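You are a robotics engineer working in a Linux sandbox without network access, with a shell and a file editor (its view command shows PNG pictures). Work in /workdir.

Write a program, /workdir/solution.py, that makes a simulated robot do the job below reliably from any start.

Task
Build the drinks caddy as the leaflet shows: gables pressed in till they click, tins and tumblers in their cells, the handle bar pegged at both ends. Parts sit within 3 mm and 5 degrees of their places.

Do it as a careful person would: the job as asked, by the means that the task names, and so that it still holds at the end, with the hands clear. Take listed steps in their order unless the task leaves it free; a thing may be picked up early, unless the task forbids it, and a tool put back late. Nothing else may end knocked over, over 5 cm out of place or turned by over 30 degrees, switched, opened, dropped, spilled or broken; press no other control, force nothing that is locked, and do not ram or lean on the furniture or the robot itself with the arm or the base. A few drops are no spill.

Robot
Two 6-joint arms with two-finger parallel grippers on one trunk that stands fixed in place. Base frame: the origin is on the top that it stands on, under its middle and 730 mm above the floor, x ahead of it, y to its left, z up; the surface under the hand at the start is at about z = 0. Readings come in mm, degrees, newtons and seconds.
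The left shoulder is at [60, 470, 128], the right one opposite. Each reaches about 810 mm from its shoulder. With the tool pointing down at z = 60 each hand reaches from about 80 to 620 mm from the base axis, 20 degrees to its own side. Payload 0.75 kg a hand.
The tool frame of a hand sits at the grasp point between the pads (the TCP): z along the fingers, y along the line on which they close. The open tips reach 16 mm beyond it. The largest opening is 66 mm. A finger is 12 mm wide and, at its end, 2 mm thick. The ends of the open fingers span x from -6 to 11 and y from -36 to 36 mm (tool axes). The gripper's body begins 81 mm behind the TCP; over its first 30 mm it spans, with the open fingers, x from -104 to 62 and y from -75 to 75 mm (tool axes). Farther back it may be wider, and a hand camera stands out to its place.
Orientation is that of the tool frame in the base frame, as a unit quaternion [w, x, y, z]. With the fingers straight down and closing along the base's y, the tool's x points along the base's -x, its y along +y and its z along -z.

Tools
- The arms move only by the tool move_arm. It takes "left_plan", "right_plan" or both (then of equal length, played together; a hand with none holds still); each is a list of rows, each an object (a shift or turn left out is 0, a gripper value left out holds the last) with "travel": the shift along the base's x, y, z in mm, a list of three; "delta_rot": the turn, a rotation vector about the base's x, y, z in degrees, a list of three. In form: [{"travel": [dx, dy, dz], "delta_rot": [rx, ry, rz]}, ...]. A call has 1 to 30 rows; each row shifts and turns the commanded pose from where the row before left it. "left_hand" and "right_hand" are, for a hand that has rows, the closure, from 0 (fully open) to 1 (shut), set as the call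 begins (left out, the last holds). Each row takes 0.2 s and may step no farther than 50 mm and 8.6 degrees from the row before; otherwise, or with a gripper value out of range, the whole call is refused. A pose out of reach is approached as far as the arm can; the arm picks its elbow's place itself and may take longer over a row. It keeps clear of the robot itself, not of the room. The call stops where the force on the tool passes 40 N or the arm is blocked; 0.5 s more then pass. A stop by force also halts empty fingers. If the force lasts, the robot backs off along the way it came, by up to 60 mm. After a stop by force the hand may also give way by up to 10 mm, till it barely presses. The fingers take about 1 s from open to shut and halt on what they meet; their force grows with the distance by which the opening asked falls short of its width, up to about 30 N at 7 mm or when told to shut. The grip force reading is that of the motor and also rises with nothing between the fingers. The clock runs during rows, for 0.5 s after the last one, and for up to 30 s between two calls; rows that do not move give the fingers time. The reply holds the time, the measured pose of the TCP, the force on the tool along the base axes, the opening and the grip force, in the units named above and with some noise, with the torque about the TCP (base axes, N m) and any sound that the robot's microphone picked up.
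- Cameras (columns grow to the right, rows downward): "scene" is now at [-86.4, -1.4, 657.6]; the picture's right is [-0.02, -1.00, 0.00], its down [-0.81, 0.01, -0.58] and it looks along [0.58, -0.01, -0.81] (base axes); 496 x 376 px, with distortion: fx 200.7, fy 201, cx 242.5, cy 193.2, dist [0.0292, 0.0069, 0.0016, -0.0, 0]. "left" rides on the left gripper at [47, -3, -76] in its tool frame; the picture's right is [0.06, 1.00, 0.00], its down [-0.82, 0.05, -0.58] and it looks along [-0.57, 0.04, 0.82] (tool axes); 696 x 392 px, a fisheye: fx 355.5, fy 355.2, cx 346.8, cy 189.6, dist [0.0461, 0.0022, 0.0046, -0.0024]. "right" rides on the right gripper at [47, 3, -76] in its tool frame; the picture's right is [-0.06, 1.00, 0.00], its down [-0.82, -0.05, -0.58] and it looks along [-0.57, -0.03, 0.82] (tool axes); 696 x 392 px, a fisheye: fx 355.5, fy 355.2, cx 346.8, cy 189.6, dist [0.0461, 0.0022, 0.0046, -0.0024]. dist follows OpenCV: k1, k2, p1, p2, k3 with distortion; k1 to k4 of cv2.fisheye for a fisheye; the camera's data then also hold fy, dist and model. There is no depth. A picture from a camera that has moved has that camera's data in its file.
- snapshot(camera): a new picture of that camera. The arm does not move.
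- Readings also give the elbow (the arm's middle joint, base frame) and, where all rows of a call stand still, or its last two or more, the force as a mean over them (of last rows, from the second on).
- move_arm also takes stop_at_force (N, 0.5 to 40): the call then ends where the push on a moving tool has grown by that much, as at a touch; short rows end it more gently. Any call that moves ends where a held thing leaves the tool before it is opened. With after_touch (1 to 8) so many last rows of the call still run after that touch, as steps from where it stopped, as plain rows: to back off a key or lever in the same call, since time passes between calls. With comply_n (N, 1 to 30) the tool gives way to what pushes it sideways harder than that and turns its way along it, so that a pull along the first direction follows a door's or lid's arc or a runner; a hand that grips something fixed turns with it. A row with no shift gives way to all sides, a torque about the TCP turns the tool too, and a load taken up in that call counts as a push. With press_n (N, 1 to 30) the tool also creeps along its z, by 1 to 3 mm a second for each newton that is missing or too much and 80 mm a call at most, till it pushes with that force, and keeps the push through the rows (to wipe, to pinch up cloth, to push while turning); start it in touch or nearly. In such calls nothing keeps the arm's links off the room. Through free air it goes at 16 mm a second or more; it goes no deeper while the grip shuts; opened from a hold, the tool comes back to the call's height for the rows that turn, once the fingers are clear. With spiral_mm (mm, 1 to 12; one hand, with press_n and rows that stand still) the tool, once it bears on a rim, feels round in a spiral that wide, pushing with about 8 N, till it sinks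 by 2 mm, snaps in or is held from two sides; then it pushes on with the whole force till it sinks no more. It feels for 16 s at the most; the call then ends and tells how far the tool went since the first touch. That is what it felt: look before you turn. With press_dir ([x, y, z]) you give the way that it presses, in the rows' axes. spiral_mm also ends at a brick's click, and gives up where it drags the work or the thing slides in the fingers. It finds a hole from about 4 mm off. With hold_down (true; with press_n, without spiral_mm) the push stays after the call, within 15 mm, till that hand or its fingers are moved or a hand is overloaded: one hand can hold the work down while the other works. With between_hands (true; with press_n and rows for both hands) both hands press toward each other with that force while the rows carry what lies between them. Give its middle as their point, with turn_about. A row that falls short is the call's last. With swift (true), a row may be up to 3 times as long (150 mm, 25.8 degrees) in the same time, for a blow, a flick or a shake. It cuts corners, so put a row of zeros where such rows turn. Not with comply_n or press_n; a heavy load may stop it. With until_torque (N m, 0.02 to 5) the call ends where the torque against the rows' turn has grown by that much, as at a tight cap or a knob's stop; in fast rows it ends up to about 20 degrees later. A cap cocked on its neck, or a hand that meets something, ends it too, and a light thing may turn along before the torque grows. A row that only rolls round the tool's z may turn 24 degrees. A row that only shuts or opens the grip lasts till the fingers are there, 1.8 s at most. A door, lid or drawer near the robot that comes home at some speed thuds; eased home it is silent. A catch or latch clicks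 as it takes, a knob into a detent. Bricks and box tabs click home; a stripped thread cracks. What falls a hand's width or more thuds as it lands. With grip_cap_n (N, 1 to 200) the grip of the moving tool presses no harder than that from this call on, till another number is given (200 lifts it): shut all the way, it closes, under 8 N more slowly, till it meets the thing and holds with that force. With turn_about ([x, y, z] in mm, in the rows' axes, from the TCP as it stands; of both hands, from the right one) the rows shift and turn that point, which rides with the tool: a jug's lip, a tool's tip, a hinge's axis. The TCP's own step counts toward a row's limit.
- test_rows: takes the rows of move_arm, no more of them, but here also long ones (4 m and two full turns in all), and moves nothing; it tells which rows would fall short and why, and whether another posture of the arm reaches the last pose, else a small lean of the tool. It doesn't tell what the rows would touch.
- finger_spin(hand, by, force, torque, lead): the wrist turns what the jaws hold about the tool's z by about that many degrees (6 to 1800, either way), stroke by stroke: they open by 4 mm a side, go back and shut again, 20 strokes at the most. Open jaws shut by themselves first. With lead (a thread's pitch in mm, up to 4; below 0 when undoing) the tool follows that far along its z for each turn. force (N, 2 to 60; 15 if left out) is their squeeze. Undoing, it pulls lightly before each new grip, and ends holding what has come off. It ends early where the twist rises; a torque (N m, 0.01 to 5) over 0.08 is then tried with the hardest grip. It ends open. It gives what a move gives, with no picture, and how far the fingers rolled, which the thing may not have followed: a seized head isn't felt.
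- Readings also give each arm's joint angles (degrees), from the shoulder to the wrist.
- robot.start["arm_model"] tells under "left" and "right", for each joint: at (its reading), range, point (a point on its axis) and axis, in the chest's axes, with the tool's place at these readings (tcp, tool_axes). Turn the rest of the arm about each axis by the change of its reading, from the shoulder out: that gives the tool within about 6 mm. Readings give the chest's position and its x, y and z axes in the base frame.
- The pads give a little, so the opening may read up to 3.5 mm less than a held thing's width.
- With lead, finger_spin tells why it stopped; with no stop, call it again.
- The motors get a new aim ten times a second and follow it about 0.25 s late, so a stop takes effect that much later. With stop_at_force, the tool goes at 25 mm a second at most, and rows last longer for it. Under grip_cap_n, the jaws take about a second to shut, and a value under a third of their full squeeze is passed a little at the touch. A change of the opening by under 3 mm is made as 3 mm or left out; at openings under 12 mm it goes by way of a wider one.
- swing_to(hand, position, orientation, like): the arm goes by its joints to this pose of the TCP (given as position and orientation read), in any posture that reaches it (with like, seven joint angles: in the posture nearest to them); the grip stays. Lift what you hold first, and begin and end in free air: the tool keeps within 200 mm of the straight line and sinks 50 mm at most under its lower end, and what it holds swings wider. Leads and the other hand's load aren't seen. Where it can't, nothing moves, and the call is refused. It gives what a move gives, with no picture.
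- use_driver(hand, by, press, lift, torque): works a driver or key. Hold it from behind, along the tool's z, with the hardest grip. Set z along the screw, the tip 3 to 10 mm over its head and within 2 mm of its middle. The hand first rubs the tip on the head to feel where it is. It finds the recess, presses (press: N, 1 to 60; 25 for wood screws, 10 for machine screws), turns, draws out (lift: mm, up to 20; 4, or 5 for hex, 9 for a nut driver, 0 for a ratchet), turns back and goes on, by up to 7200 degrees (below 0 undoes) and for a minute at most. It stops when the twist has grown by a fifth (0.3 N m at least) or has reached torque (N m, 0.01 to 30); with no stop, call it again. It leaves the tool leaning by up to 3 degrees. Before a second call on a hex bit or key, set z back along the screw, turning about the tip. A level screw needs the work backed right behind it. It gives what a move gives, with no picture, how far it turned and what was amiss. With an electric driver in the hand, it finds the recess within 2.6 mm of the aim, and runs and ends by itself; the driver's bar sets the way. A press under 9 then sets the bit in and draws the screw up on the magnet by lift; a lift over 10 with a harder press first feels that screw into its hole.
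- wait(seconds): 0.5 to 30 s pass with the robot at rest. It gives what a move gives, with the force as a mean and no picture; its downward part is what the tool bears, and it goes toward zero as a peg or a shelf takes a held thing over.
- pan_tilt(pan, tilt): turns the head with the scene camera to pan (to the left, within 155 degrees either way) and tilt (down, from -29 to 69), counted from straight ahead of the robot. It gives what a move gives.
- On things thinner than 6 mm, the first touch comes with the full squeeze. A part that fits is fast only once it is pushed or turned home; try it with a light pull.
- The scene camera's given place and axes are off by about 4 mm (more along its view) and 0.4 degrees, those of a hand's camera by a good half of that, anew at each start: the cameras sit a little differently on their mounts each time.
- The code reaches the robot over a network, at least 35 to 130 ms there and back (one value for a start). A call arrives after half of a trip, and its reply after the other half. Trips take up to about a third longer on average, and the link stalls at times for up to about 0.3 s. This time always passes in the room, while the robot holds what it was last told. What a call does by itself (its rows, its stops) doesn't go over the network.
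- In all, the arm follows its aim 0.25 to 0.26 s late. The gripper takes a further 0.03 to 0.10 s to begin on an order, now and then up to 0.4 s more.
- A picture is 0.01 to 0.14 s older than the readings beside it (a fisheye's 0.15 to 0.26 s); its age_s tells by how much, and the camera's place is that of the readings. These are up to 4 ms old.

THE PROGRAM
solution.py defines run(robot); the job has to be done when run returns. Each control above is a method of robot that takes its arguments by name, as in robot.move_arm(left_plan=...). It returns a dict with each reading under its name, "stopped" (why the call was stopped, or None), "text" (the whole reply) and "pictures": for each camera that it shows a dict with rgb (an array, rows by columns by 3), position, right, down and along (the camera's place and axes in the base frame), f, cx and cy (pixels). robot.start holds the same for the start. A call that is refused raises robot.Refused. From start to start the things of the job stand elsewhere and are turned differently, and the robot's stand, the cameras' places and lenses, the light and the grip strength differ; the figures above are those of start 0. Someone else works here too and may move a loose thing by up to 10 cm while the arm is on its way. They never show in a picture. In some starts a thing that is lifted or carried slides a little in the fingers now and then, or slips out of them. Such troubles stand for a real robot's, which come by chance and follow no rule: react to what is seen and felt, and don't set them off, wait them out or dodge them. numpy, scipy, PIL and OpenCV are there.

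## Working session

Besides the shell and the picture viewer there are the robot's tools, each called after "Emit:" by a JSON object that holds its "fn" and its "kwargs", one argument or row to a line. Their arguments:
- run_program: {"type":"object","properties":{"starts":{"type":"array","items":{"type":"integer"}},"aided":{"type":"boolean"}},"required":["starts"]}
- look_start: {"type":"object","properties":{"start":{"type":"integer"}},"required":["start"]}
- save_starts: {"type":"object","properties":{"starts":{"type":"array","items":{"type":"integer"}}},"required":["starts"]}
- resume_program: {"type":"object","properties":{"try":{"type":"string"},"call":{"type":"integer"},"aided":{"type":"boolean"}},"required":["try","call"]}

Start 0 reads:
t: 0.0
left_position: [339.6, 102.4, 246.4]
left_orientation: [-0.004, 0.0, 1.0, 0.005]
left_force: [0.7, -0.3, -0.5]
left_ft_torque: [0.0, 0.02, -0.02]
left_grip_width: 66.0
left_gripper_force: 0.0
left_joint angles: [52.7, 22.9, 0.0, 54.6, 0.1, 103.3, 52.7]
left_elbow: [163.8, 333.1, 380.9]
right_position: [326.1, -137.7, 239.0]
right_orientation: [-0.004, -0.001, 1.0, -0.004]
right_force: [1.1, -0.5, -0.6]
right_ft_torque: [-0.01, 0.0, 0.03]
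right_grip_width: 66.0
right_gripper_force: 0.1
right_joint angles: [51.3, 13.9, 0.0, 69.6, 0.1, 97.2, 51.2]
right_elbow: [141.0, -369.3, 404.8]
chest position: [-0.2, 0.1, 128.1]
chest axes: [[1.0, 0.0004, 0.0], [-0.0004, 1.0, 0.0], [0.0, 0.0, 1.0]]
head pan, tilt: [-1.1, 54.3]
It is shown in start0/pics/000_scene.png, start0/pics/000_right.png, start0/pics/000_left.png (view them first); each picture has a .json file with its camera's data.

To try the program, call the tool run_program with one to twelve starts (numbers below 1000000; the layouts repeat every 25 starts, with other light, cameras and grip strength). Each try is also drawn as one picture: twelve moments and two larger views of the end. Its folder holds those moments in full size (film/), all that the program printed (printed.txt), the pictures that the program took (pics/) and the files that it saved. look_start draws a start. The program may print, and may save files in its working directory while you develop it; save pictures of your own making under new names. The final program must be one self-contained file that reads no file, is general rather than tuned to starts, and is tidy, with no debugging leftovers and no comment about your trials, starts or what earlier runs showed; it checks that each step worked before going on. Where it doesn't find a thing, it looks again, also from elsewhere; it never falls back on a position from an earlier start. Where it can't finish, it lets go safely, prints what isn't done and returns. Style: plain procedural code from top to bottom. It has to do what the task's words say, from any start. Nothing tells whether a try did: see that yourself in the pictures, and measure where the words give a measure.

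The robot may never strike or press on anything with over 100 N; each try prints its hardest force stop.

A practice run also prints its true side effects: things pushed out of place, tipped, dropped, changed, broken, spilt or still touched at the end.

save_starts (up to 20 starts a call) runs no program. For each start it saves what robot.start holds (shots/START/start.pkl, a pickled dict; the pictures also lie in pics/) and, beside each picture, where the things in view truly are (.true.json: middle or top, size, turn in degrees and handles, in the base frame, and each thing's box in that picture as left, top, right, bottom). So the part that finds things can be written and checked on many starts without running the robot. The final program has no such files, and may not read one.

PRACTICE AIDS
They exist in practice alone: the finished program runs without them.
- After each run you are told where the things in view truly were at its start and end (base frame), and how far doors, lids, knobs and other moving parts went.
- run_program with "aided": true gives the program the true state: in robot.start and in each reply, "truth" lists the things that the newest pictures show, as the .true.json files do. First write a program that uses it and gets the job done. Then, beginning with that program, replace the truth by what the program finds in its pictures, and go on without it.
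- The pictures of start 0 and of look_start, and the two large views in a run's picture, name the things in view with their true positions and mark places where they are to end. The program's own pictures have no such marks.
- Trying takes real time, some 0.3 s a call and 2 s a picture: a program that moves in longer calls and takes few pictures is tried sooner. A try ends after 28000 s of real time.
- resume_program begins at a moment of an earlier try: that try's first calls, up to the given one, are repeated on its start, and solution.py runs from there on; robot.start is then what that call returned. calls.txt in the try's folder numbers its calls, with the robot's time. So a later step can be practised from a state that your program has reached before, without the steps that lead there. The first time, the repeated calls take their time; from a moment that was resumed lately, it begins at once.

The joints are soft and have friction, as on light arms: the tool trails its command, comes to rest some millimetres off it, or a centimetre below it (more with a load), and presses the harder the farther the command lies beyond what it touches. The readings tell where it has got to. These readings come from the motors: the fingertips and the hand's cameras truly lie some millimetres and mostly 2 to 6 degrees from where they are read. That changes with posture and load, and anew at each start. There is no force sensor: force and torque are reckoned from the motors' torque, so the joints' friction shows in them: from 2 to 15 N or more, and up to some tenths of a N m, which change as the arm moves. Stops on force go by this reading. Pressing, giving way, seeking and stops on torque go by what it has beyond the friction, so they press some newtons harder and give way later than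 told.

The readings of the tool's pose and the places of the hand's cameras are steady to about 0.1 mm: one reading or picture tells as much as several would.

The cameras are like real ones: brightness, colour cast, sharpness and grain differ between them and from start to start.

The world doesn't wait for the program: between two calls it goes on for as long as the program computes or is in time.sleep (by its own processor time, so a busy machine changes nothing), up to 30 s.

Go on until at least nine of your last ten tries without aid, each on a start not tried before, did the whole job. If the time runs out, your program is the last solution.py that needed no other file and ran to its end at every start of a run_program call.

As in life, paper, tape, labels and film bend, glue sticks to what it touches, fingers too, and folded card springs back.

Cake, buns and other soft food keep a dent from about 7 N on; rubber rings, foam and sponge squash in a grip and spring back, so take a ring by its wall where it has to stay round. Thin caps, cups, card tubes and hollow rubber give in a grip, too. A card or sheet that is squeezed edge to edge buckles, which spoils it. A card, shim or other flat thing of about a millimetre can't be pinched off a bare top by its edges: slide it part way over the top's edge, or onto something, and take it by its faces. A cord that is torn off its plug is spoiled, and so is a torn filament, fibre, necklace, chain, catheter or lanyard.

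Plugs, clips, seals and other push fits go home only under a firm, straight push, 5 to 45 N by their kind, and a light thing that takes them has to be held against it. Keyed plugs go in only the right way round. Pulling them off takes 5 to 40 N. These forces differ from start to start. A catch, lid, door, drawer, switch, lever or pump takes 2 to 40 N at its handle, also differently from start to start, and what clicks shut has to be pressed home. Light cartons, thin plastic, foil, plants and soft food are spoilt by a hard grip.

```bash
cd /workdir; ls -laR . | head -50; for f in start0/pics/*.json; do echo $f; cat $f; echo; done; nproc; free -g; python3 -V; pip list 2>/dev/null
```

```text
.:
total 16
drwxr-xr-x  4 agent agent 4096 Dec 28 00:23 .
drwxr-xr-x 22 root  root  4096 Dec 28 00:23 ..
drwxr-xr-x  2 agent agent 4096 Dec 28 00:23 pics
drwxr-xr-x  3 agent agent 4096 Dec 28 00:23 start0

./pics:
total 8
drwxr-xr-x 2 agent agent 4096 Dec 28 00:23 .
drwxr-xr-x 4 agent agent 4096 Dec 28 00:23 ..

./start0:
total 12
drwxr-xr-x 3 agent agent 4096 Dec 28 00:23 .
drwxr-xr-x 4 agent agent 4096 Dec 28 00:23 ..
drwxr-xr-x 2 agent agent 4096 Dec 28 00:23 pics

./start0/pics:
total 948
drwxr-xr-x 2 agent agent   4096 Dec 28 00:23 .
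drwxr-xr-x 3 agent agent   4096 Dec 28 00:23 ..
-rw-r--r-- 1 agent agent    269 Jan  1  1970 000_left.json
-rw-r--r-- 1 agent agent 310943 Jan  1  1970 000_left.png
-rw-r--r-- 1 agent agent    271 Jan  1  1970 000_right.json
-rw-r--r-- 1 agent agent 378135 Jan  1  1970 000_right.png
-rw-r--r-- 1 agent agent    267 Jan  1  1970 000_scene.json
-rw-r--r-- 1 agent agent 254205 Jan  1  1970 000_scene.png
start0/pics/000_left.json
{"position": [293.2, 99.4, 322.7], "right": [-0.0586, 0.9982, 0.0109], "down": [0.8226, 0.042, 0.5672], "along": [0.5657, 0.0422, -0.8235], "f": 355.5, "cx": 346.8, "cy": 189.6, "fy": 355.2, "dist": [0.0461, 0.0022, 0.0046, -0.0024], "model": "fisheye", "age_s": 0.178}
start0/pics/000_right.json
{"position": [279.3, -134.0, 314.3], "right": [0.0601, 0.9982, -0.0096], "down": [0.8222, -0.044, 0.5675], "along": [0.566, -0.042, -0.8233], "f": 355.5, "cx": 346.8, "cy": 189.6, "fy": 355.2, "dist": [0.0461, 0.0022, 0.0046, -0.0024], "model": "fisheye", "age_s": 0.214}
start0/pics/000_scene.json
{"position": [-86.4, -1.4, 657.6], "right": [-0.018, -0.9998, 0.0], "down": [-0.8116, 0.0146, -0.584], "along": [0.5839, -0.0105, -0.8117], "f": 200.7, "cx": 242.5, "cy": 193.2, "fy": 201.0, "dist": [0.0292, 0.0069, 0.0016, -0.0, 0], "model": "radial", "age_s": 0.05}
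2
               total        used        free      shared  buff/cache   available
Mem:               3           0           3           0           0           3
Swap:              0           0           0
Python 3.13.15
```

View /workdir/start0/pics/000_scene.png

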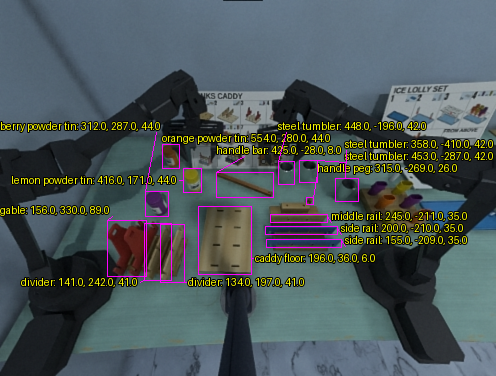

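View /workdir/start0/pics/000_right.png

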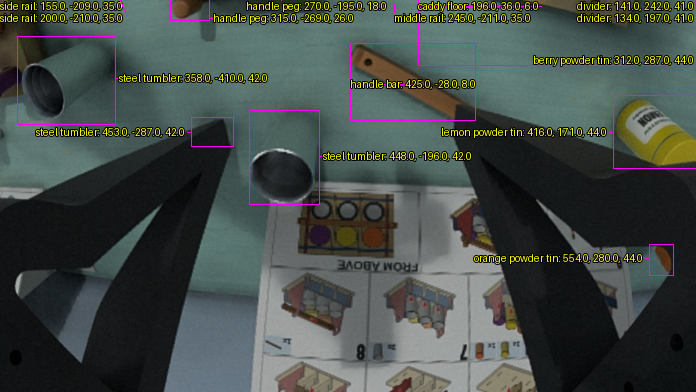

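View /workdir/start0/pics/000_left.png

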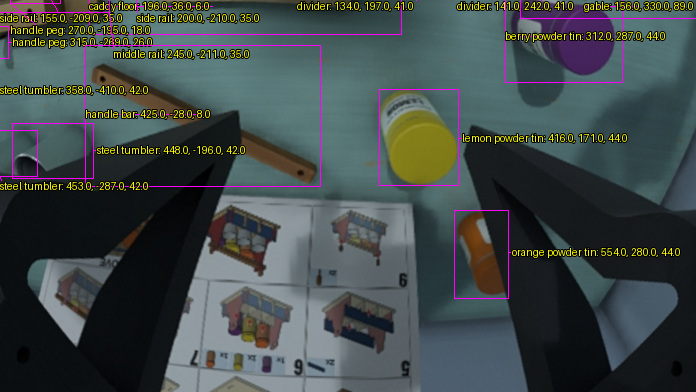

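Emit:
{"fn": "save_starts", "kwargs": {
  "starts": [0,1,2,3,4,5,6,7,8,9,10,11,12,13,14,15,16,17,18,19]
}}

```text
shots/0: start.pkl, pics/000_scene.true.json, pics/000_right.true.json, pics/000_left.true.json
shots/1: start.pkl, pics/000_scene.true.json, pics/000_right.true.json, pics/000_left.true.json
shots/2: start.pkl, pics/000_scene.true.json, pics/000_right.true.json, pics/000_left.true.json
shots/3: start.pkl, pics/000_scene.true.json, pics/000_right.true.json, pics/000_left.true.json
shots/4: start.pkl, pics/000_scene.true.json, pics/000_right.true.json, pics/000_left.true.json
shots/5: start.pkl, pics/000_scene.true.json, pics/000_right.true.json, pics/000_left.true.json
shots/6: start.pkl, pics/000_scene.true.json, pics/000_right.true.json, pics/000_left.true.json
shots/7: start.pkl, pics/000_scene.true.json, pics/000_right.true.json, pics/000_left.true.json
shots/8: start.pkl, pics/000_scene.true.json, pics/000_right.true.json, pics/000_left.true.json
shots/9: start.pkl, pics/000_scene.true.json, pics/000_right.true.json, pics/000_left.true.json
shots/10: start.pkl, pics/000_scene.true.json, pics/000_right.true.json, pics/000_left.true.json
shots/11: start.pkl, pics/000_scene.true.json, pics/000_right.true.json, pics/000_left.true.json
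shots/12: start.pkl, pics/000_scene.true.json, pics/000_right.true.json, pics/000_left.true.json
shots/13: start.pkl, pics/000_scene.true.json, pics/000_right.true.json, pics/000_left.true.json
shots/14: start.pkl, pics/000_scene.true.json, pics/000_right.true.json, pics/000_left.true.json
shots/15: start.pkl, pics/000_scene.true.json, pics/000_right.true.json, pics/000_left.true.json
shots/16: start.pkl, pics/000_scene.true.json, pics/000_right.true.json, pics/000_left.true.json
shots/17: start.pkl, pics/000_scene.true.json, pics/000_right.true.json, pics/000_left.true.json
shots/18: start.pkl, pics/000_scene.true.json, pics/000_right.true.json, pics/000_left.true.json
shots/19: start.pkl, pics/000_scene.true.json, pics/000_right.true.json, pics/000_left.true.json
```

Emit:
{"fn": "look_start", "kwargs": {
  "start": 1
}}

```text
t: 0.0
left_position: [338.5, 103.9, 211.7]
left_orientation: [-0.004, 0.0, 1.0, 0.005]
left_force: [0.4, 0.4, 0.4]
left_ft_torque: [0.0, -0.03, -0.02]
left_grip_width: 66.1
left_gripper_force: 0.1
left_joint angles: [52.7, 21.1, 0.0, 64.1, 0.0, 95.5, 52.6]
left_elbow: [159.0, 339.9, 385.9]
right_position: [395.8, -471.0, 207.9]
right_orientation: [-0.004, 0.0, 1.0, -0.001]
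right_force: [-0.3, 0.0, -0.6]
right_ft_torque: [0.03, 0.02, 0.02]
right_grip_width: 66.1
right_gripper_force: 0.1
right_joint angles: [-0.1, -4.0, 0.0, 98.5, -0.1, 86.0, -0.2]
right_elbow: [99.1, -469.8, 430.9]
chest position: [0.0, -0.1, 128.0]
chest axes: [[1.0, 0.0, 0.0], [0.0, 1.0, 0.0], [0.0, 0.0, 1.0]]
head pan, tilt: [-3.2, 51.8]
pictures: runs/002_start1/pics/000_scene.png, runs/002_start1/pics/000_right.png, runs/002_start1/pics/000_left.png
```

```bash
cd /workdir; cat shots/0/pics/000_scene.true.json; echo; python3 -c "
import pickle
d=pickle.load(open('shots/0/start.pkl','rb'))
for k,v in d.items():
    if k!='pictures': print(k,v)
"; python3 -c "import numpy,scipy,cv2,PIL;print(numpy.__version__,scipy.__version__,cv2.__version__,PIL.__version__)"; python3 -c "import matplotlib"; python3 -c "import mujoco"; which gcc g++ cc
```

```text
{"time_s": 0.0, "things": [{"name": "caddy floor", "centre": [196.0, 36.0, 6.0], "size": [234.0, 166.0, 12.0], "yaw": 177.0, "tilt": 0, "foot_top_z": [0.0, 12.0], "box": [198, 206, 251, 274]}, {"name": "divider", "centre": [141.0, 242.0, 41.0], "size": [6.0, 162.0, 61.0], "yaw": -99.0, "tilt": 0, "foot_top_z": [10.0, 71.0], "box": [144, 223, 171, 280]}, {"name": "side rail", "centre": [155.0, -209.0, 35.0], "size": [230.0, 6.0, 50.0], "yaw": -92.0, "tilt": 0, "foot_top_z": [10.0, 60.0], "box": [266, 239, 341, 247]}, {"name": "handle peg", "centre": [270.0, -195.0, 18.0], "size": [16.0, 16.0, 52.0], "yaw": -3.0, "tilt": 90, "foot_top_z": [8.0, 27.0]}, {"name": "divider", "centre": [134.0, 197.0, 41.0], "size": [6.0, 162.0, 61.0], "yaw": -99.0, "tilt": 0, "foot_top_z": [10.0, 71.0], "box": [160, 224, 184, 282]}, {"name": "side rail", "centre": [200.0, -210.0, 35.0], "size": [230.0, 6.0, 50.0], "yaw": -92.0, "tilt": 0, "foot_top_z":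 [10.0, 60.0], "box": [265, 226, 337, 234]}, {"name": "handle peg", "centre": [315.0, -269.0, 26.0], "size": [16.0, 16.0, 52.0], "yaw": -180.0, "tilt": 0, "foot_top_z": [0.0, 52.0], "box": [306, 197, 313, 204]}, {"name": "middle rail", "centre": [245.0, -211.0, 35.0], "size": [190.0, 6.0, 50.0], "yaw": -92.0, "tilt": 0, "foot_top_z": [10.0, 60.0], "box": [270, 214, 327, 222]}, {"name": "handle bar", "centre": [425.0, -28.0, 8.0], "size": [252.0, 16.0, 16.0], "yaw": -117.0, "tilt": 0, "foot_top_z": [0.0, 16.0], "box": [216, 172, 273, 197]}, {"name": "orange powder tin", "centre": [554.0, 280.0, 44.0], "size": [53.0, 53.0, 88.0], "yaw": -34.0, "tilt": 0, "foot_top_z": [0.0, 88.0], "box": [162, 144, 179, 168]}, {"name": "steel tumbler", "centre": [448.0, -196.0, 42.0], "size": [54.0, 53.0, 84.0], "yaw": -24.0, "tilt": 0, "foot_top_z": [0.0, 84.0], "box": [278, 161, 294, 184]}, {"name": "lemon powder tin", "centre": [416.0, 171.0, 44.0], "size": [53.0, 53.0, 88.0], "yaw": -154.0, "tilt": 0, "foot_top_z": [0.0, 88.0], "box": [183, 168, 201, 192]}, {"name": "steel tumbler", "centre": [453.0, -287.0, 42.0], "size": [54.0, 53.0, 84.0], "yaw": 87.0, "tilt": 0, "foot_top_z": [0.0, 84.0], "box": [299, 160, 317, 182]}, {"name": "berry powder tin", "centre": [312.0, 287.0, 44.0], "size": [53.0, 53.0, 88.0], "yaw": -35.0, "tilt": 0, "foot_top_z": [0.0, 88.0], "box": [145, 191, 168, 216]}, {"name": "steel tumbler", "centre": [358.0, -410.0, 42.0], "size": [54.0, 53.0, 84.0], "yaw": 135.0, "tilt": 0, "foot_top_z": [0.0, 84.0], "box": [335, 178, 358, 201]}, {"name": "gable", "centre": [156.0, 330.0, 89.0], "size": [6.0, 162.0, 158.0], "yaw": -99.0, "tilt": 0, "foot_top_z": [10.0, 168.0], "box": [107, 220, 146, 276]}]}
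stopped None
text t: 0.0
left_position: [339.6, 102.4, 246.4]
left_orientation: [-0.004, 0.0, 1.0, 0.005]
left_force: [0.7, -0.3, -0.5]
left_ft_torque: [0.0, 0.02, -0.02]
left_grip_width: 66.0
left_gripper_force: 0.0
left_joint angles: [52.7, 22.9, 0.0, 54.6, 0.1, 103.3, 52.7]
left_elbow: [163.8, 333.1, 380.9]
right_position: [326.1, -137.7, 239.0]
right_orientation: [-0.004, -0.001, 1.0, -0.004]
right_force: [1.1, -0.5, -0.6]
right_ft_torque: [-0.01, 0.0, 0.03]
right_grip_width: 66.0
right_gripper_force: 0.1
right_joint angles: [51.3, 13.9, 0.0, 69.6, 0.1, 97.2, 51.2]
right_elbow: [141.0, -369.3, 404.8]
chest position: [-0.2, 0.1, 128.1]
chest axes: [[1.0, 0.0004, 0.0], [-0.0004, 1.0, 0.0], [0.0, 0.0, 1.0]]
head pan, tilt: [-1.1, 54.3]
t 0.0
left_position [339.6, 102.4, 246.4]
left_orientation [-0.004, 0.0, 1.0, 0.005]
left_force [0.7, -0.3, -0.5]
left_ft_torque [0.0, 0.02, -0.02]
left_grip_width 66.0
left_gripper_force 0.0
left_joint angles [52.7, 22.9, 0.0, 54.6, 0.1, 103.3, 52.7]
left_elbow [163.8, 333.1, 380.9]
right_position [326.1, -137.7, 239.0]
right_orientation [-0.004, -0.001, 1.0, -0.004]
right_force [1.1, -0.5, -0.6]
right_ft_torque [-0.01, 0.0, 0.03]
right_grip_width 66.0
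right_gripper_force 0.1
right_joint angles [51.3, 13.9, 0.0, 69.6, 0.1, 97.2, 51.2]
right_elbow [141.0, -369.3, 404.8]
chest position [-0.2, 0.1, 128.1]
chest axes [[1.0, 0.0004, 0.0], [-0.0004, 1.0, 0.0], [0.0, 0.0, 1.0]]
head pan, tilt [-1.1, 54.3]
arm_model {'left': {'at': [52.73, 22.94, 0.0, 54.57, 0.06, 103.31, 52.72], 'range': [[-175.0, 175.0], [-104.0, 70.0], [0.0, 0.0], [2.0, 178.0], [-175.0, 175.0], [-105.0, 126.0], [-175.0, 175.0]], 'point': [[60.0, 470.0, -48.0], [60.0, 470.0, 0.0], [60.0, 470.0, 0.0], [164.0, 333.3, 253.1], [282.2, 177.9, 296.4], [341.4, 100.2, 318.0], [340.4, 101.3, 213.3]], 'axis': [[0.0, 0.0, -1.0], [0.7958, 0.6055, 0.0], [0.0, 0.0, 0.0], [0.7958, 0.6055, 0.0], [-0.5912, 0.777, -0.2163], [0.796, 0.6054, -0.001], [0.0094, -0.0107, 0.9999]], 'slides': [False, False, False, False, False, False, False], 'tcp': [339.6, 102.3, 118.3], 'tool_axes': [[-1.0, -0.0004, 0.0086], [-0.0003, 0.9999, 0.0107], [-0.0086, 0.0107, -0.9999]]}, 'right': {'at': [51.29, 13.91, 0.0, 69.59, 0.07, 97.21, 51.18], 'range': [[-175.0, 175.0], [-104.0, 70.0], [0.0, 0.0], [2.0, 178.0], [-175.0, 175.0], [-105.0, 126.0], [-175.0, 175.0]], 'point': [[60.0, -470.0, -48.0], [60.0, -470.0, 0.0], [60.0, -470.0, 0.0], [141.3, -368.6, 276.9], [265.5, -213.6, 299.5], [327.7, -136.0, 310.9], [326.8, -137.0, 206.1]], 'axis': [[0.0, 0.0, 1.0], [-0.7803, 0.6254, 0.0], [0.0, 0.0, 0.0], [-0.7803, 0.6254, 0.0], [0.6214, 0.7753, 0.1131], [-0.7804, 0.6253, 0.0013], [-0.0088, -0.009, -0.9999]], 'slides': [False, False, False, False, False, False, False], 'tcp': [326.0, -137.8, 111.1], 'tool_axes': [[-1.0, -0.0012, 0.008], [-0.0013, 1.0, -0.009], [-0.008, -0.009, -0.9999]]}}
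2.3.5 1.16.1 4.12.0 12.3.0Traceback (most recent call last):
  File "<string>", line 1, in <module>
    import matplotlib
ModuleNotFoundError: No module named 'matplotlib'
which: no gcc in (/usr/local/sbin:/usr/local/bin:/usr/sbin:/usr/bin:/sbin:/bin)
which: no g++ in (/usr/local/sbin:/usr/local/bin:/usr/sbin:/usr/bin:/sbin:/bin)
which: no cc in (/usr/local/sbin:/usr/local/bin:/usr/sbin:/usr/bin:/sbin:/bin)
```

View /workdir/runs/002_start1/pics/000_scene.png

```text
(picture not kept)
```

```bash
cd /workdir; ls shots/0/pics; mkdir -p v; python3 -c "
import cv2,numpy as np
ims=[]
for s in range(12):
    im=cv2.imread(f'shots/{s}/pics/000_scene.png')[80:310,70:430]
    ims.append(cv2.resize(im,None,fx=1.8,fy=1.8,interpolation=cv2.INTER_CUBIC))
cv2.imwrite('v/a.png',np.vstack([np.hstack(ims[i*3:i*3+3]) for i in range(4)]))
im=cv2.imread(f'shots/0/pics/000_scene.png')[80:310,70:430]
cv2.imwrite('v/b.png',cv2.resize(im,None,fx=4.5,fy=4.5,interpolation=cv2.INTER_CUBIC))
"
```

```text
000_left.json
000_left.png
000_left.true.json
000_right.json
000_right.png
000_right.true.json
000_scene.json
000_scene.png
000_scene.true.json
```

View /workdir/v/a.png

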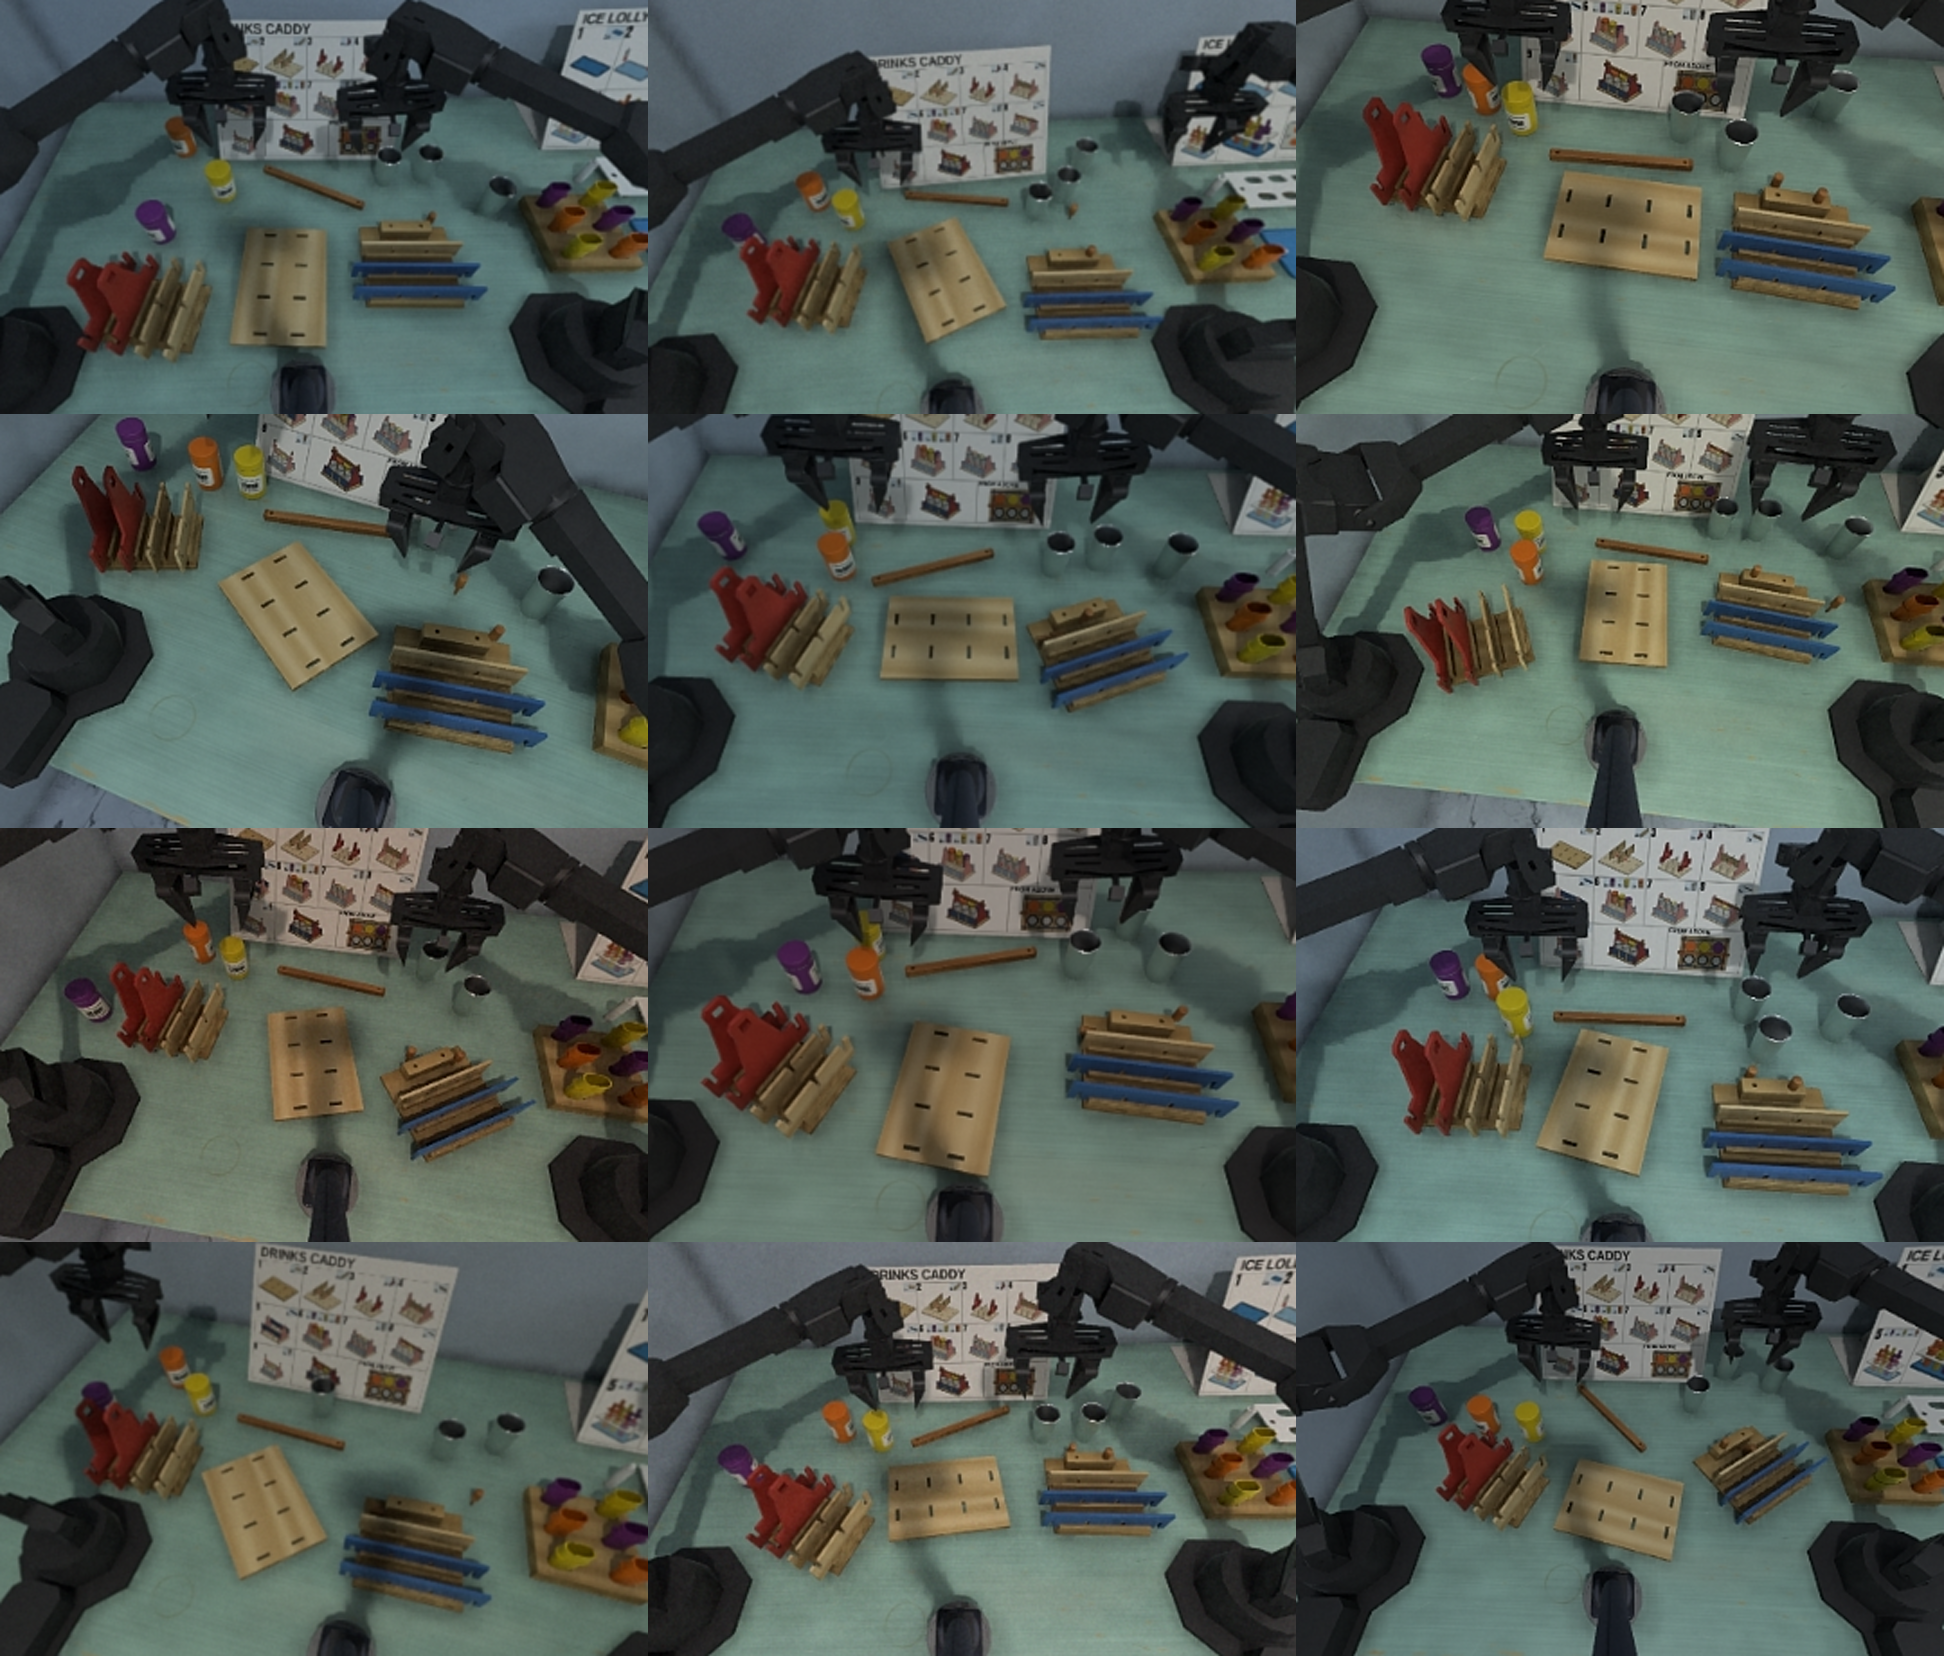

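View /workdir/v/b.png

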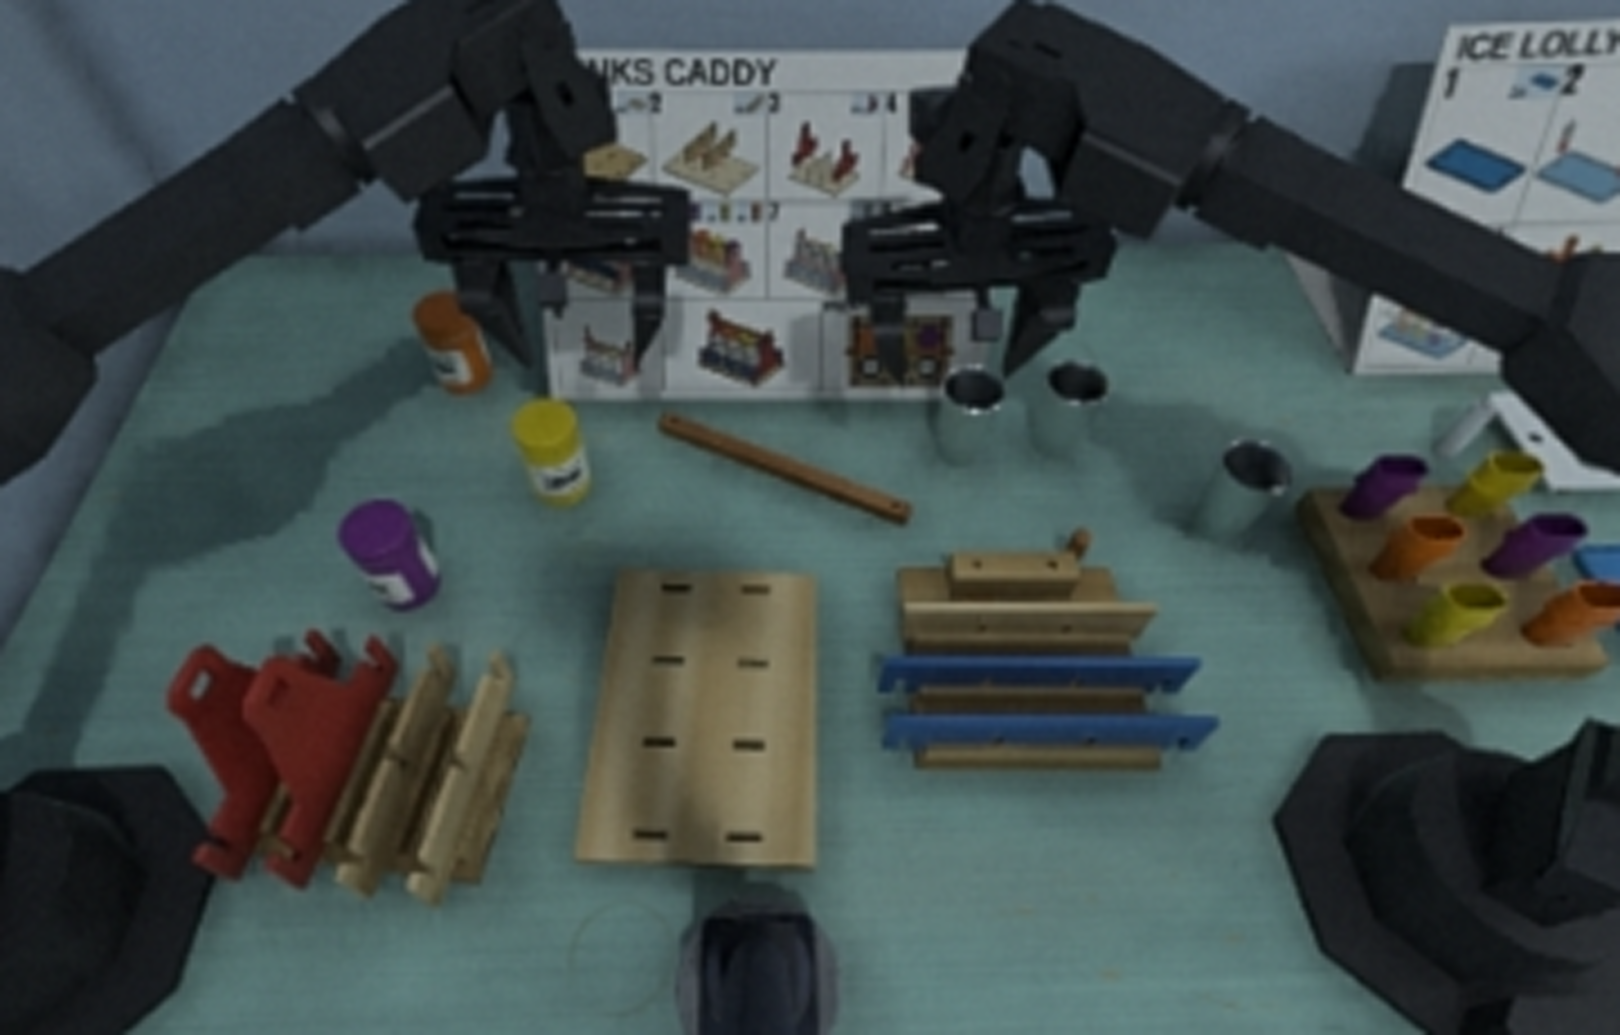

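Emit:
{"fn": "save_starts", "kwargs": {
  "starts": [20,21,22,23,24,25,26,27,28,29,50,51,52,53,54,75,76,77,78,79]
}}

```text
shots/20: start.pkl, pics/000_scene.true.json, pics/000_right.true.json, pics/000_left.true.json
shots/21: start.pkl, pics/000_scene.true.json, pics/000_right.true.json, pics/000_left.true.json
shots/22: start.pkl, pics/000_scene.true.json, pics/000_right.true.json, pics/000_left.true.json
shots/23: start.pkl, pics/000_scene.true.json, pics/000_right.true.json, pics/000_left.true.json
shots/24: start.pkl, pics/000_scene.true.json, pics/000_right.true.json, pics/000_left.true.json
shots/25: start.pkl, pics/000_scene.true.json, pics/000_right.true.json, pics/000_left.true.json
shots/26: start.pkl, pics/000_scene.true.json, pics/000_right.true.json, pics/000_left.true.json
shots/27: start.pkl, pics/000_scene.true.json, pics/000_right.true.json, pics/000_left.true.json
shots/28: start.pkl, pics/000_scene.true.json, pics/000_right.true.json, pics/000_left.true.json
shots/29: start.pkl, pics/000_scene.true.json, pics/000_right.true.json, pics/000_left.true.json
shots/50: start.pkl, pics/000_scene.true.json, pics/000_right.true.json, pics/000_left.true.json
shots/51: start.pkl, pics/000_scene.true.json, pics/000_right.true.json, pics/000_left.true.json
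shots/52: start.pkl, pics/000_scene.true.json, pics/000_right.true.json, pics/000_left.true.json
shots/53: start.pkl, pics/000_scene.true.json, pics/000_right.true.json, pics/000_left.true.json
shots/54: start.pkl, pics/000_scene.true.json, pics/000_right.true.json, pics/000_left.true.json
shots/75: start.pkl, pics/000_scene.true.json, pics/000_right.true.json, pics/000_left.true.json
shots/76: start.pkl, pics/000_scene.true.json, pics/000_right.true.json, pics/000_left.true.json
shots/77: start.pkl, pics/000_scene.true.json, pics/000_right.true.json, pics/000_left.true.json
shots/78: start.pkl, pics/000_scene.true.json, pics/000_right.true.json, pics/000_left.true.json
shots/79: start.pkl, pics/000_scene.true.json, pics/000_right.true.json, pics/000_left.true.json
```

```bash
cd /workdir; cat > tab.py <<'E'
import json,glob,sys,pickle
for s in list(range(30))+[50,51,75]:
    T={}
    for c in ['scene','left','right']:
        for t in json.load(open(f'shots/{s}/pics/000_{c}.true.json'))['things']:
            T[(t['name'],tuple(t['centre']))]=t
    def f(n,z=False):
        return ' '.join('(%d,%d%s|%d%s)'%(t['centre'][0],t['centre'][1],',%d'%t['centre'][2] if z else '',t['yaw'],' T%d'%t['tilt'] if t['tilt'] else '') for k,t in sorted(T.items()) if k[0]==n)
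    print(s,'F',f('caddy floor'),'G',f('gable'),'M',f('middle rail'),'P',f('handle peg',1),'B',f('handle bar'))
E
python3 tab.py
```

```text
0 F (196,36|177) G (156,330|-99) M (245,-211|-92) P (270,-195,18|-3 T90) (315,-269,26|-180) B (425,-28|-117)
1 F (256,7|-158) G (246,326|-102) M (216,-260|-92) P (265,-292,40|88) (381,-292,26|34) B (452,-31|-99)
2 F (283,25|-92) G (338,403|-96) M (292,-236|-93) P (340,-268,40|87) (372,-210,26|-68) B (407,47|-89)
3 F (261,191|-124) G (272,550|-67) M (243,-73|-79) P (310,-116,40|-130 T3) (395,-49,26|154) B (457,204|102)
4 F (259,29|92) G (262,369|-109) M (259,-217|-69) P (261,-150,18|9 T90) (289,-206,40|167 T5) B (415,70|-70)
5 F (263,2|1) G (128,329|-66) M (299,-272|-97) P (305,-403,26|176) (352,-249,40|83) B (418,-42|-95)
6 F (232,62|-164) G (272,416|-95) M (206,-187|-58) P (261,-213,40|9 T3) (261,-128,26|-9) B (436,51|-96)
7 F (194,34|171) G (237,348|-115) M (274,-274|-95) P (308,-206,18|170 T90) (329,-334,40|-66 T3) B (460,6|-76)
8 F (242,28|-12) G (229,318|-89) M (209,-242|-89) P (260,-271,40|91) (282,-208,26|36) B (403,16|-89)
9 F (218,201|40) G (251,521|-88 T3) M (220,-83|-88) P (253,-27,18|155 T90) (323,-189,26|180) B (403,199|-95)
10 F (261,24|-84) G (224,328|-116) M (279,-279|-92) P (329,-310,40|88) (351,-245,26|164) B (445,-12|-66)
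11 F (178,-13|-103) G (242,306|-115) M (285,-286|-55 T4) P (310,-232,40|125) (311,-284,33|66 T33) B (410,18|-139)
12 F (317,87|-1) G (265,398|-88) M (188,-164|-92) P (240,-78,18|89 T90) (393,-231,26|157) B (488,68|94)
13 F (235,75|-107) G (309,418|-106) M (215,-197|-77) P (236,-170,18|-169 T90) (269,-128,18|-136 T90) B (434,72|97)
14 F (239,158|-177) G (268,423|-94) M (209,-182|-85) P (231,-117,18|180 T90) (245,-223,40|-1 T5) B (404,68|-96)
15 F (224,24|-4) G (284,332|-110) M (238,-242|-74) P (278,-199,40|106) (295,-257,40|106) B (485,25|-86)
16 F (231,72|178) G (260,370|-95) M (204,-170|-96) P (245,-228,40|7 T3) (271,-175,40|173 T3) B (422,115|-97)
17 F (222,101|139) G (256,415|-85) M (237,-210|-89) P (305,-149,18|96 T114) (324,-214,27|-78 T53) B (459,119|-80)
18 F (285,-4|-105) G (148,334|-82) M (300,-304|-79) P (361,-225,26|-160) (410,-381,26|9) B (466,-4|71)
19 F (223,91|-117) G (282,439|-113) M (241,-218|-64) P (299,-223,40|116) (375,-21,26|157) B (429,72|-99)
20 F (222,67|96) G (259,381|-74) M (208,-230|-58) P (266,-229,40|122) (330,-129,26|-30) B (475,58|82)
21 F (247,-10|-97) G (185,347|-65) M (297,-281|-84) P (327,-255,40|-146 T3) (359,-215,13|86 T102) B (470,10|-106)
22 F (284,-22|-83) G (240,285|-79) M (257,-274|-80 T5) P (287,-312,33|83 T34) (303,-236,40|100) B (423,15|-94)
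23 F (271,31|-74) G (249,354|-91) M (228,-264|-106) P (303,-262,26|71) (389,-280,26|-70) B (453,49|-80)
24 F (260,-1|-10) G (207,301|-81) M (304,-261|-82) P (338,-277,39|-162 T6) (349,-224,40|98) B (464,14|-90)
25 F (196,36|177) G (156,330|-99) M (245,-211|-92) P (270,-195,18|-3 T90) (315,-269,26|-180) B (425,-28|-117)
26 F (256,7|-158) G (246,326|-102) M (216,-260|-92) P (265,-292,40|88) (381,-292,26|34) B (452,-31|-99)
27 F (283,25|-92) G (338,403|-96) M (292,-236|-93) P (340,-268,40|87) (372,-210,26|-68) B (407,47|-89)
28 F (261,191|-124) G (272,550|-67) M (243,-73|-79) P (310,-116,40|-130 T3) (395,-49,26|154) B (457,204|102)
29 F (259,29|92) G (262,369|-109) M (259,-217|-69) P (261,-150,18|9 T90) (289,-206,40|167 T5) B (415,70|-70)
50 F (196,36|177) G (156,330|-99) M (245,-211|-92) P (270,-195,18|-3 T90) (315,-269,26|-180) B (425,-28|-117)
51 F (256,7|-158) G (246,326|-102) M (216,-260|-92) P (265,-292,40|88) (381,-292,26|34) B (452,-31|-99)
75 F (196,36|177) G (156,330|-99) M (245,-211|-92) P (270,-195,18|-3 T90) (315,-269,26|-180) B (425,-28|-117)
```

```bash
cd /workdir; cat > solution.py <<'E'
import numpy as np, pickle, time, os, sys
from scipy.spatial.transform import Rotation as Ro
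def Rq(q): return Ro.from_quat([q[1],q[2],q[3],q[0]]).as_matrix()
def quat(R):
    q=Ro.from_matrix(R).as_quat(); return [float(q[3]),float(q[0]),float(q[1]),float(q[2])]
DOWN=np.diag([-1.,1,-1])
def rot(ax,d): return Ro.from_euler(ax,d,degrees=True).as_matrix()
def run(robot):
    print(os.getcwd(), [a for a in dir(robot) if not a.startswith('_')])
    st=robot.start
    print(st.keys()); print(st['pictures']['left'].keys())
    cmd={h:(np.array(st[h+'_position']),Rq(st[h+'_orientation'])) for h in ('left','right')}
    def go(h,p,R,show=False,**k):
        p=np.array(p,float)
        while True:
            p0,R0=cmd[h]; d=p-p0; rv=Ro.from_matrix(R@R0.T).as_rotvec(degrees=True)
            n=int(max(1,np.ceil(np.linalg.norm(d)/30),np.ceil(np.linalg.norm(rv)/8)))
            m=min(n,28)
            rows=[{'travel':list(map(float,d/n)),'delta_rot':list(map(float,rv/n))}]*m
            t=time.time()
            r=robot.move_arm(**{h+'_plan':rows},**k)
            cmd[h]=(p0+d*m/n,Ro.from_rotvec(rv*m/n,degrees=True).as_matrix()@R0)
            if m==n: break
        print(h,'cmd',p,'got',r[h+'_position'],np.round(Ro.from_matrix(Rq(r[h+'_orientation'])@R.T).as_rotvec(degrees=True),1),r['stopped'],r[h+'_force'],r['t'],round(time.time()-t,2),list(r.get('pictures',{}).keys()))
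        if show: print(r['text']); print(r.keys())
        return r
    def snap(c):
        t=time.time()
        r=robot.snapshot(camera=c); print('snap',c,round(time.time()-t,2),r.get('t')); return r
    go('right',[250,-330,280],DOWN,show=True)
    go('left',[380,60,260],rot('y',-30)@DOWN); r=snap('left'); print(r['text'],r.keys()); print(r.get('truth'))
    go('left',[450,80,230],rot('y',-30)@DOWN); snap('left')
    go('left',[470,40,150],rot('y',-20)@DOWN); snap('left')
    go('left',[400,100,280],DOWN)
    go('left',[250,330,300],DOWN); snap('scene')
    go('right',[250,-210,200],DOWN); snap('right')
    go('right',[150,-210,200],rot('y',10)@DOWN); snap('right')
    go('right',[400,-230,160],rot('z',180)@rot('y',0)@DOWN) ; snap('right')
    go('right',[300,-330,280],rot('z',90)@DOWN)
    go('right',[250,-330,280],DOWN)
    go('left',[150,36,200],rot('y',20)@DOWN); snap('left')
    go('left',[150,90,200],rot('z',90)@rot('y',-10)@DOWN); snap('left')
E
```

```text
(no output)
```

Emit:
{"fn": "run_program", "kwargs": {
  "starts": [0],
  "aided": true
}}

```text
start 0: the program ran to its end; ended at 31 s after 22 calls; force stops 0; side effects: none; picture: runs/004_start0/film.png
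truly, at the start (base frame, mm): caddy floor middle [196.0, 36.0, 6.0], turned 177.0 degrees; divider middle [141.0, 242.0, 41.0], turned -99.0 degrees; side rail middle [155.0, -209.0, 35.0], turned -92.0 degrees; handle peg middle [270.0, -195.0, 18.0], turned -3.0 degrees; divider middle [134.0, 197.0, 41.0], turned -99.0 degrees; side rail middle [200.0, -210.0, 35.0], turned -92.0 degrees; handle peg middle [315.0, -269.0, 26.0], turned -180.0 degrees; middle rail middle [245.0, -211.0, 35.0], turned -92.0 degrees; handle bar middle [425.0, -28.0, 8.0], turned -117.0 degrees; orange powder tin middle [554.0, 280.0, 44.0], turned -34.0 degrees; steel tumbler middle [448.0, -196.0, 42.0], turned -24.0 degrees; lemon powder tin middle [416.0, 171.0, 44.0], turned -154.0 degrees; steel tumbler middle [453.0, -287.0, 42.0], turned 87.0 degrees; berry powder tin middle [312.0, 287.0, 44.0], turned -35.0 degrees; steel tumbler middle [358.0, -410.0, 42.0], turned 135.0 degrees; gable middle [156.0, 330.0, 89.0], turned -99.0 degrees
truly, at the end (base frame, mm): caddy floor middle [196.0, 36.0, 6.0], turned 177.0 degrees; divider middle [141.0, 242.0, 41.0], turned -99.0 degrees; side rail middle [155.0, -209.0, 35.0], turned -92.0 degrees; handle peg middle [270.0, -195.0, 18.0], turned -3.0 degrees; divider middle [134.0, 197.0, 41.0], turned -99.0 degrees; side rail middle [200.0, -210.0, 35.0], turned -92.0 degrees; handle peg middle [315.0, -269.0, 26.0], turned -180.0 degrees; middle rail middle [245.0, -211.0, 35.0], turned -92.0 degrees; handle bar middle [425.0, -28.0, 8.0], turned -117.0 degrees; orange powder tin middle [554.0, 280.0, 44.0], turned -34.0 degrees; steel tumbler middle [448.0, -196.0, 42.0], turned -24.0 degrees; lemon powder tin middle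 [416.0, 171.0, 44.0], turned -154.0 degrees; steel tumbler middle [453.0, -287.0, 42.0], turned 87.0 degrees; berry powder tin middle [312.0, 287.0, 44.0], turned -35.0 degrees; steel tumbler middle [358.0, -410.0, 42.0], turned 135.0 degrees; gable middle [156.0, 330.0, 89.0], turned -99.0 degrees
.0], 'yaw': -92.0, 'tilt': 0, 'foot_top_z': [10.0, 60.0]}, {'name': 'handle bar', 'centre': [425.0, -28.0, 8.0], 'size': [252.0, 16.0, 16.0], 'yaw': -117.0, 'tilt': 0, 'foot_top_z': [0.0, 16.0]}, {'name': 'orange powder tin', 'centre': [554.0, 280.0, 44.0], 'size': [53.0, 53.0, 88.0], 'yaw': -34.0, 'tilt': 0, 'foot_top_z': [0.0, 88.0]}, {'name': 'steel tumbler', 'centre': [448.0, -196.0, 42.0], 'size': [54.0, 53.0, 84.0], 'yaw': -24.0, 'tilt': 0, 'foot_top_z': [0.0, 84.0]}, {'name': 'lemon powder tin', 'centre': [416.0, 171.0, 44.0], 'size': [53.0, 53.0, 88.0], 'yaw': -154.0, 'tilt': 0, 'foot_top_z': [0.0, 88.0]}, {'name': 'steel tumbler', 'centre': [453.0, -287.0, 42.0], 'size': [54.0, 53.0, 84.0], 'yaw': 87.0, 'tilt': 0, 'foot_top_z': [0.0, 84.0]}, {'name': 'berry powder tin', 'centre': [312.0, 287.0, 44.0], 'size': [53.0, 53.0, 88.0], 'yaw': -35.0, 'tilt': 0, 'foot_top_z': [0.0, 88.0]}, {'name': 'steel tumbler', 'centre': [358.0, -410.0, 42.0], 'size': [54.0, 53.0, 84.0], 'yaw': 135.0, 'tilt': 0, 'foot_top_z': [0.0, 84.0]}, {'name': 'gable', 'centre': [156.0, 330.0, 89.0], 'size': [6.0, 162.0, 158.0], 'yaw': -99.0, 'tilt': 0, 'foot_top_z': [10.0, 168.0]}]
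left cmd [450.  80. 230.] got [444.2, 82.2, 234.1] [-0.4 -0.1 -0.5] None [-4.4, 5.4, -2.1] 4.7 0.62 []
snap left 0.54 None
left cmd [470.  40. 150.] got [465.2, 42.2, 151.6] [-0.1 -0.2 -0.5] None [-12.5, 15.0, -5.5] 6.1 0.68 []
snap left 0.66 None
left cmd [400. 100. 280.] got [409.0, 92.0, 263.2] [-0.5 -3.7 -0.2] None [-4.5, 3.7, -1.8] 7.9 0.88 []
left cmd [250. 330. 300.] got [265.8, 317.3, 281.5] [-0.3 -3.2 -0.1] None [6.7, -5.7, 3.9] 10.6 1.27 []
snap scene 0.42 None
right cmd [ 250. -210.  200.] got [249.7, -215.3, 204.9] [0.1 0.1 0.1] None [-4.4, -7.5, -3.9] 12.2 0.76 []
snap right 0.68 None
right cmd [ 150. -210.  200.] got [153.6, -208.7, 201.6] [-0.4 -0.8 -0.1] None [4.1, 7.4, 2.6] 13.6 0.63 []
snap right 0.55 None
right cmd [ 400. -230.  160.] got [395.5, -232.8, 162.9] [-1.8  1.6 -0.3] None [-8.4, -6.1, -2.4] 18.8 2.4 []
snap right 1.17 None
right cmd [ 300. -330.  280.] got [303.4, -328.5, 281.4] [0.1 1.9 0.5] None [6.2, 4.1, 3.5] 21.8 1.29 []
right cmd [ 250. -330.  280.] got [253.7, -328.5, 284.4] [0.6 0.1 0.5] None [6.1, 4.4, 5.0] 24.7 1.27 []
left cmd [150.  36. 200.] got [159.3, 31.3, 180.0] [-0.1 -4.2  0.5] None [-3.0, 11.9, -5.1] 27.5 1.36 []
snap left 0.6 None
left cmd [150.  90. 200.] got [158.8, 83.3, 179.1] [ 5.2 -0.5 -0.4] None [-1.5, 8.6, -4.3] 30.5 1.41 []
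snap left 0.67 None
```

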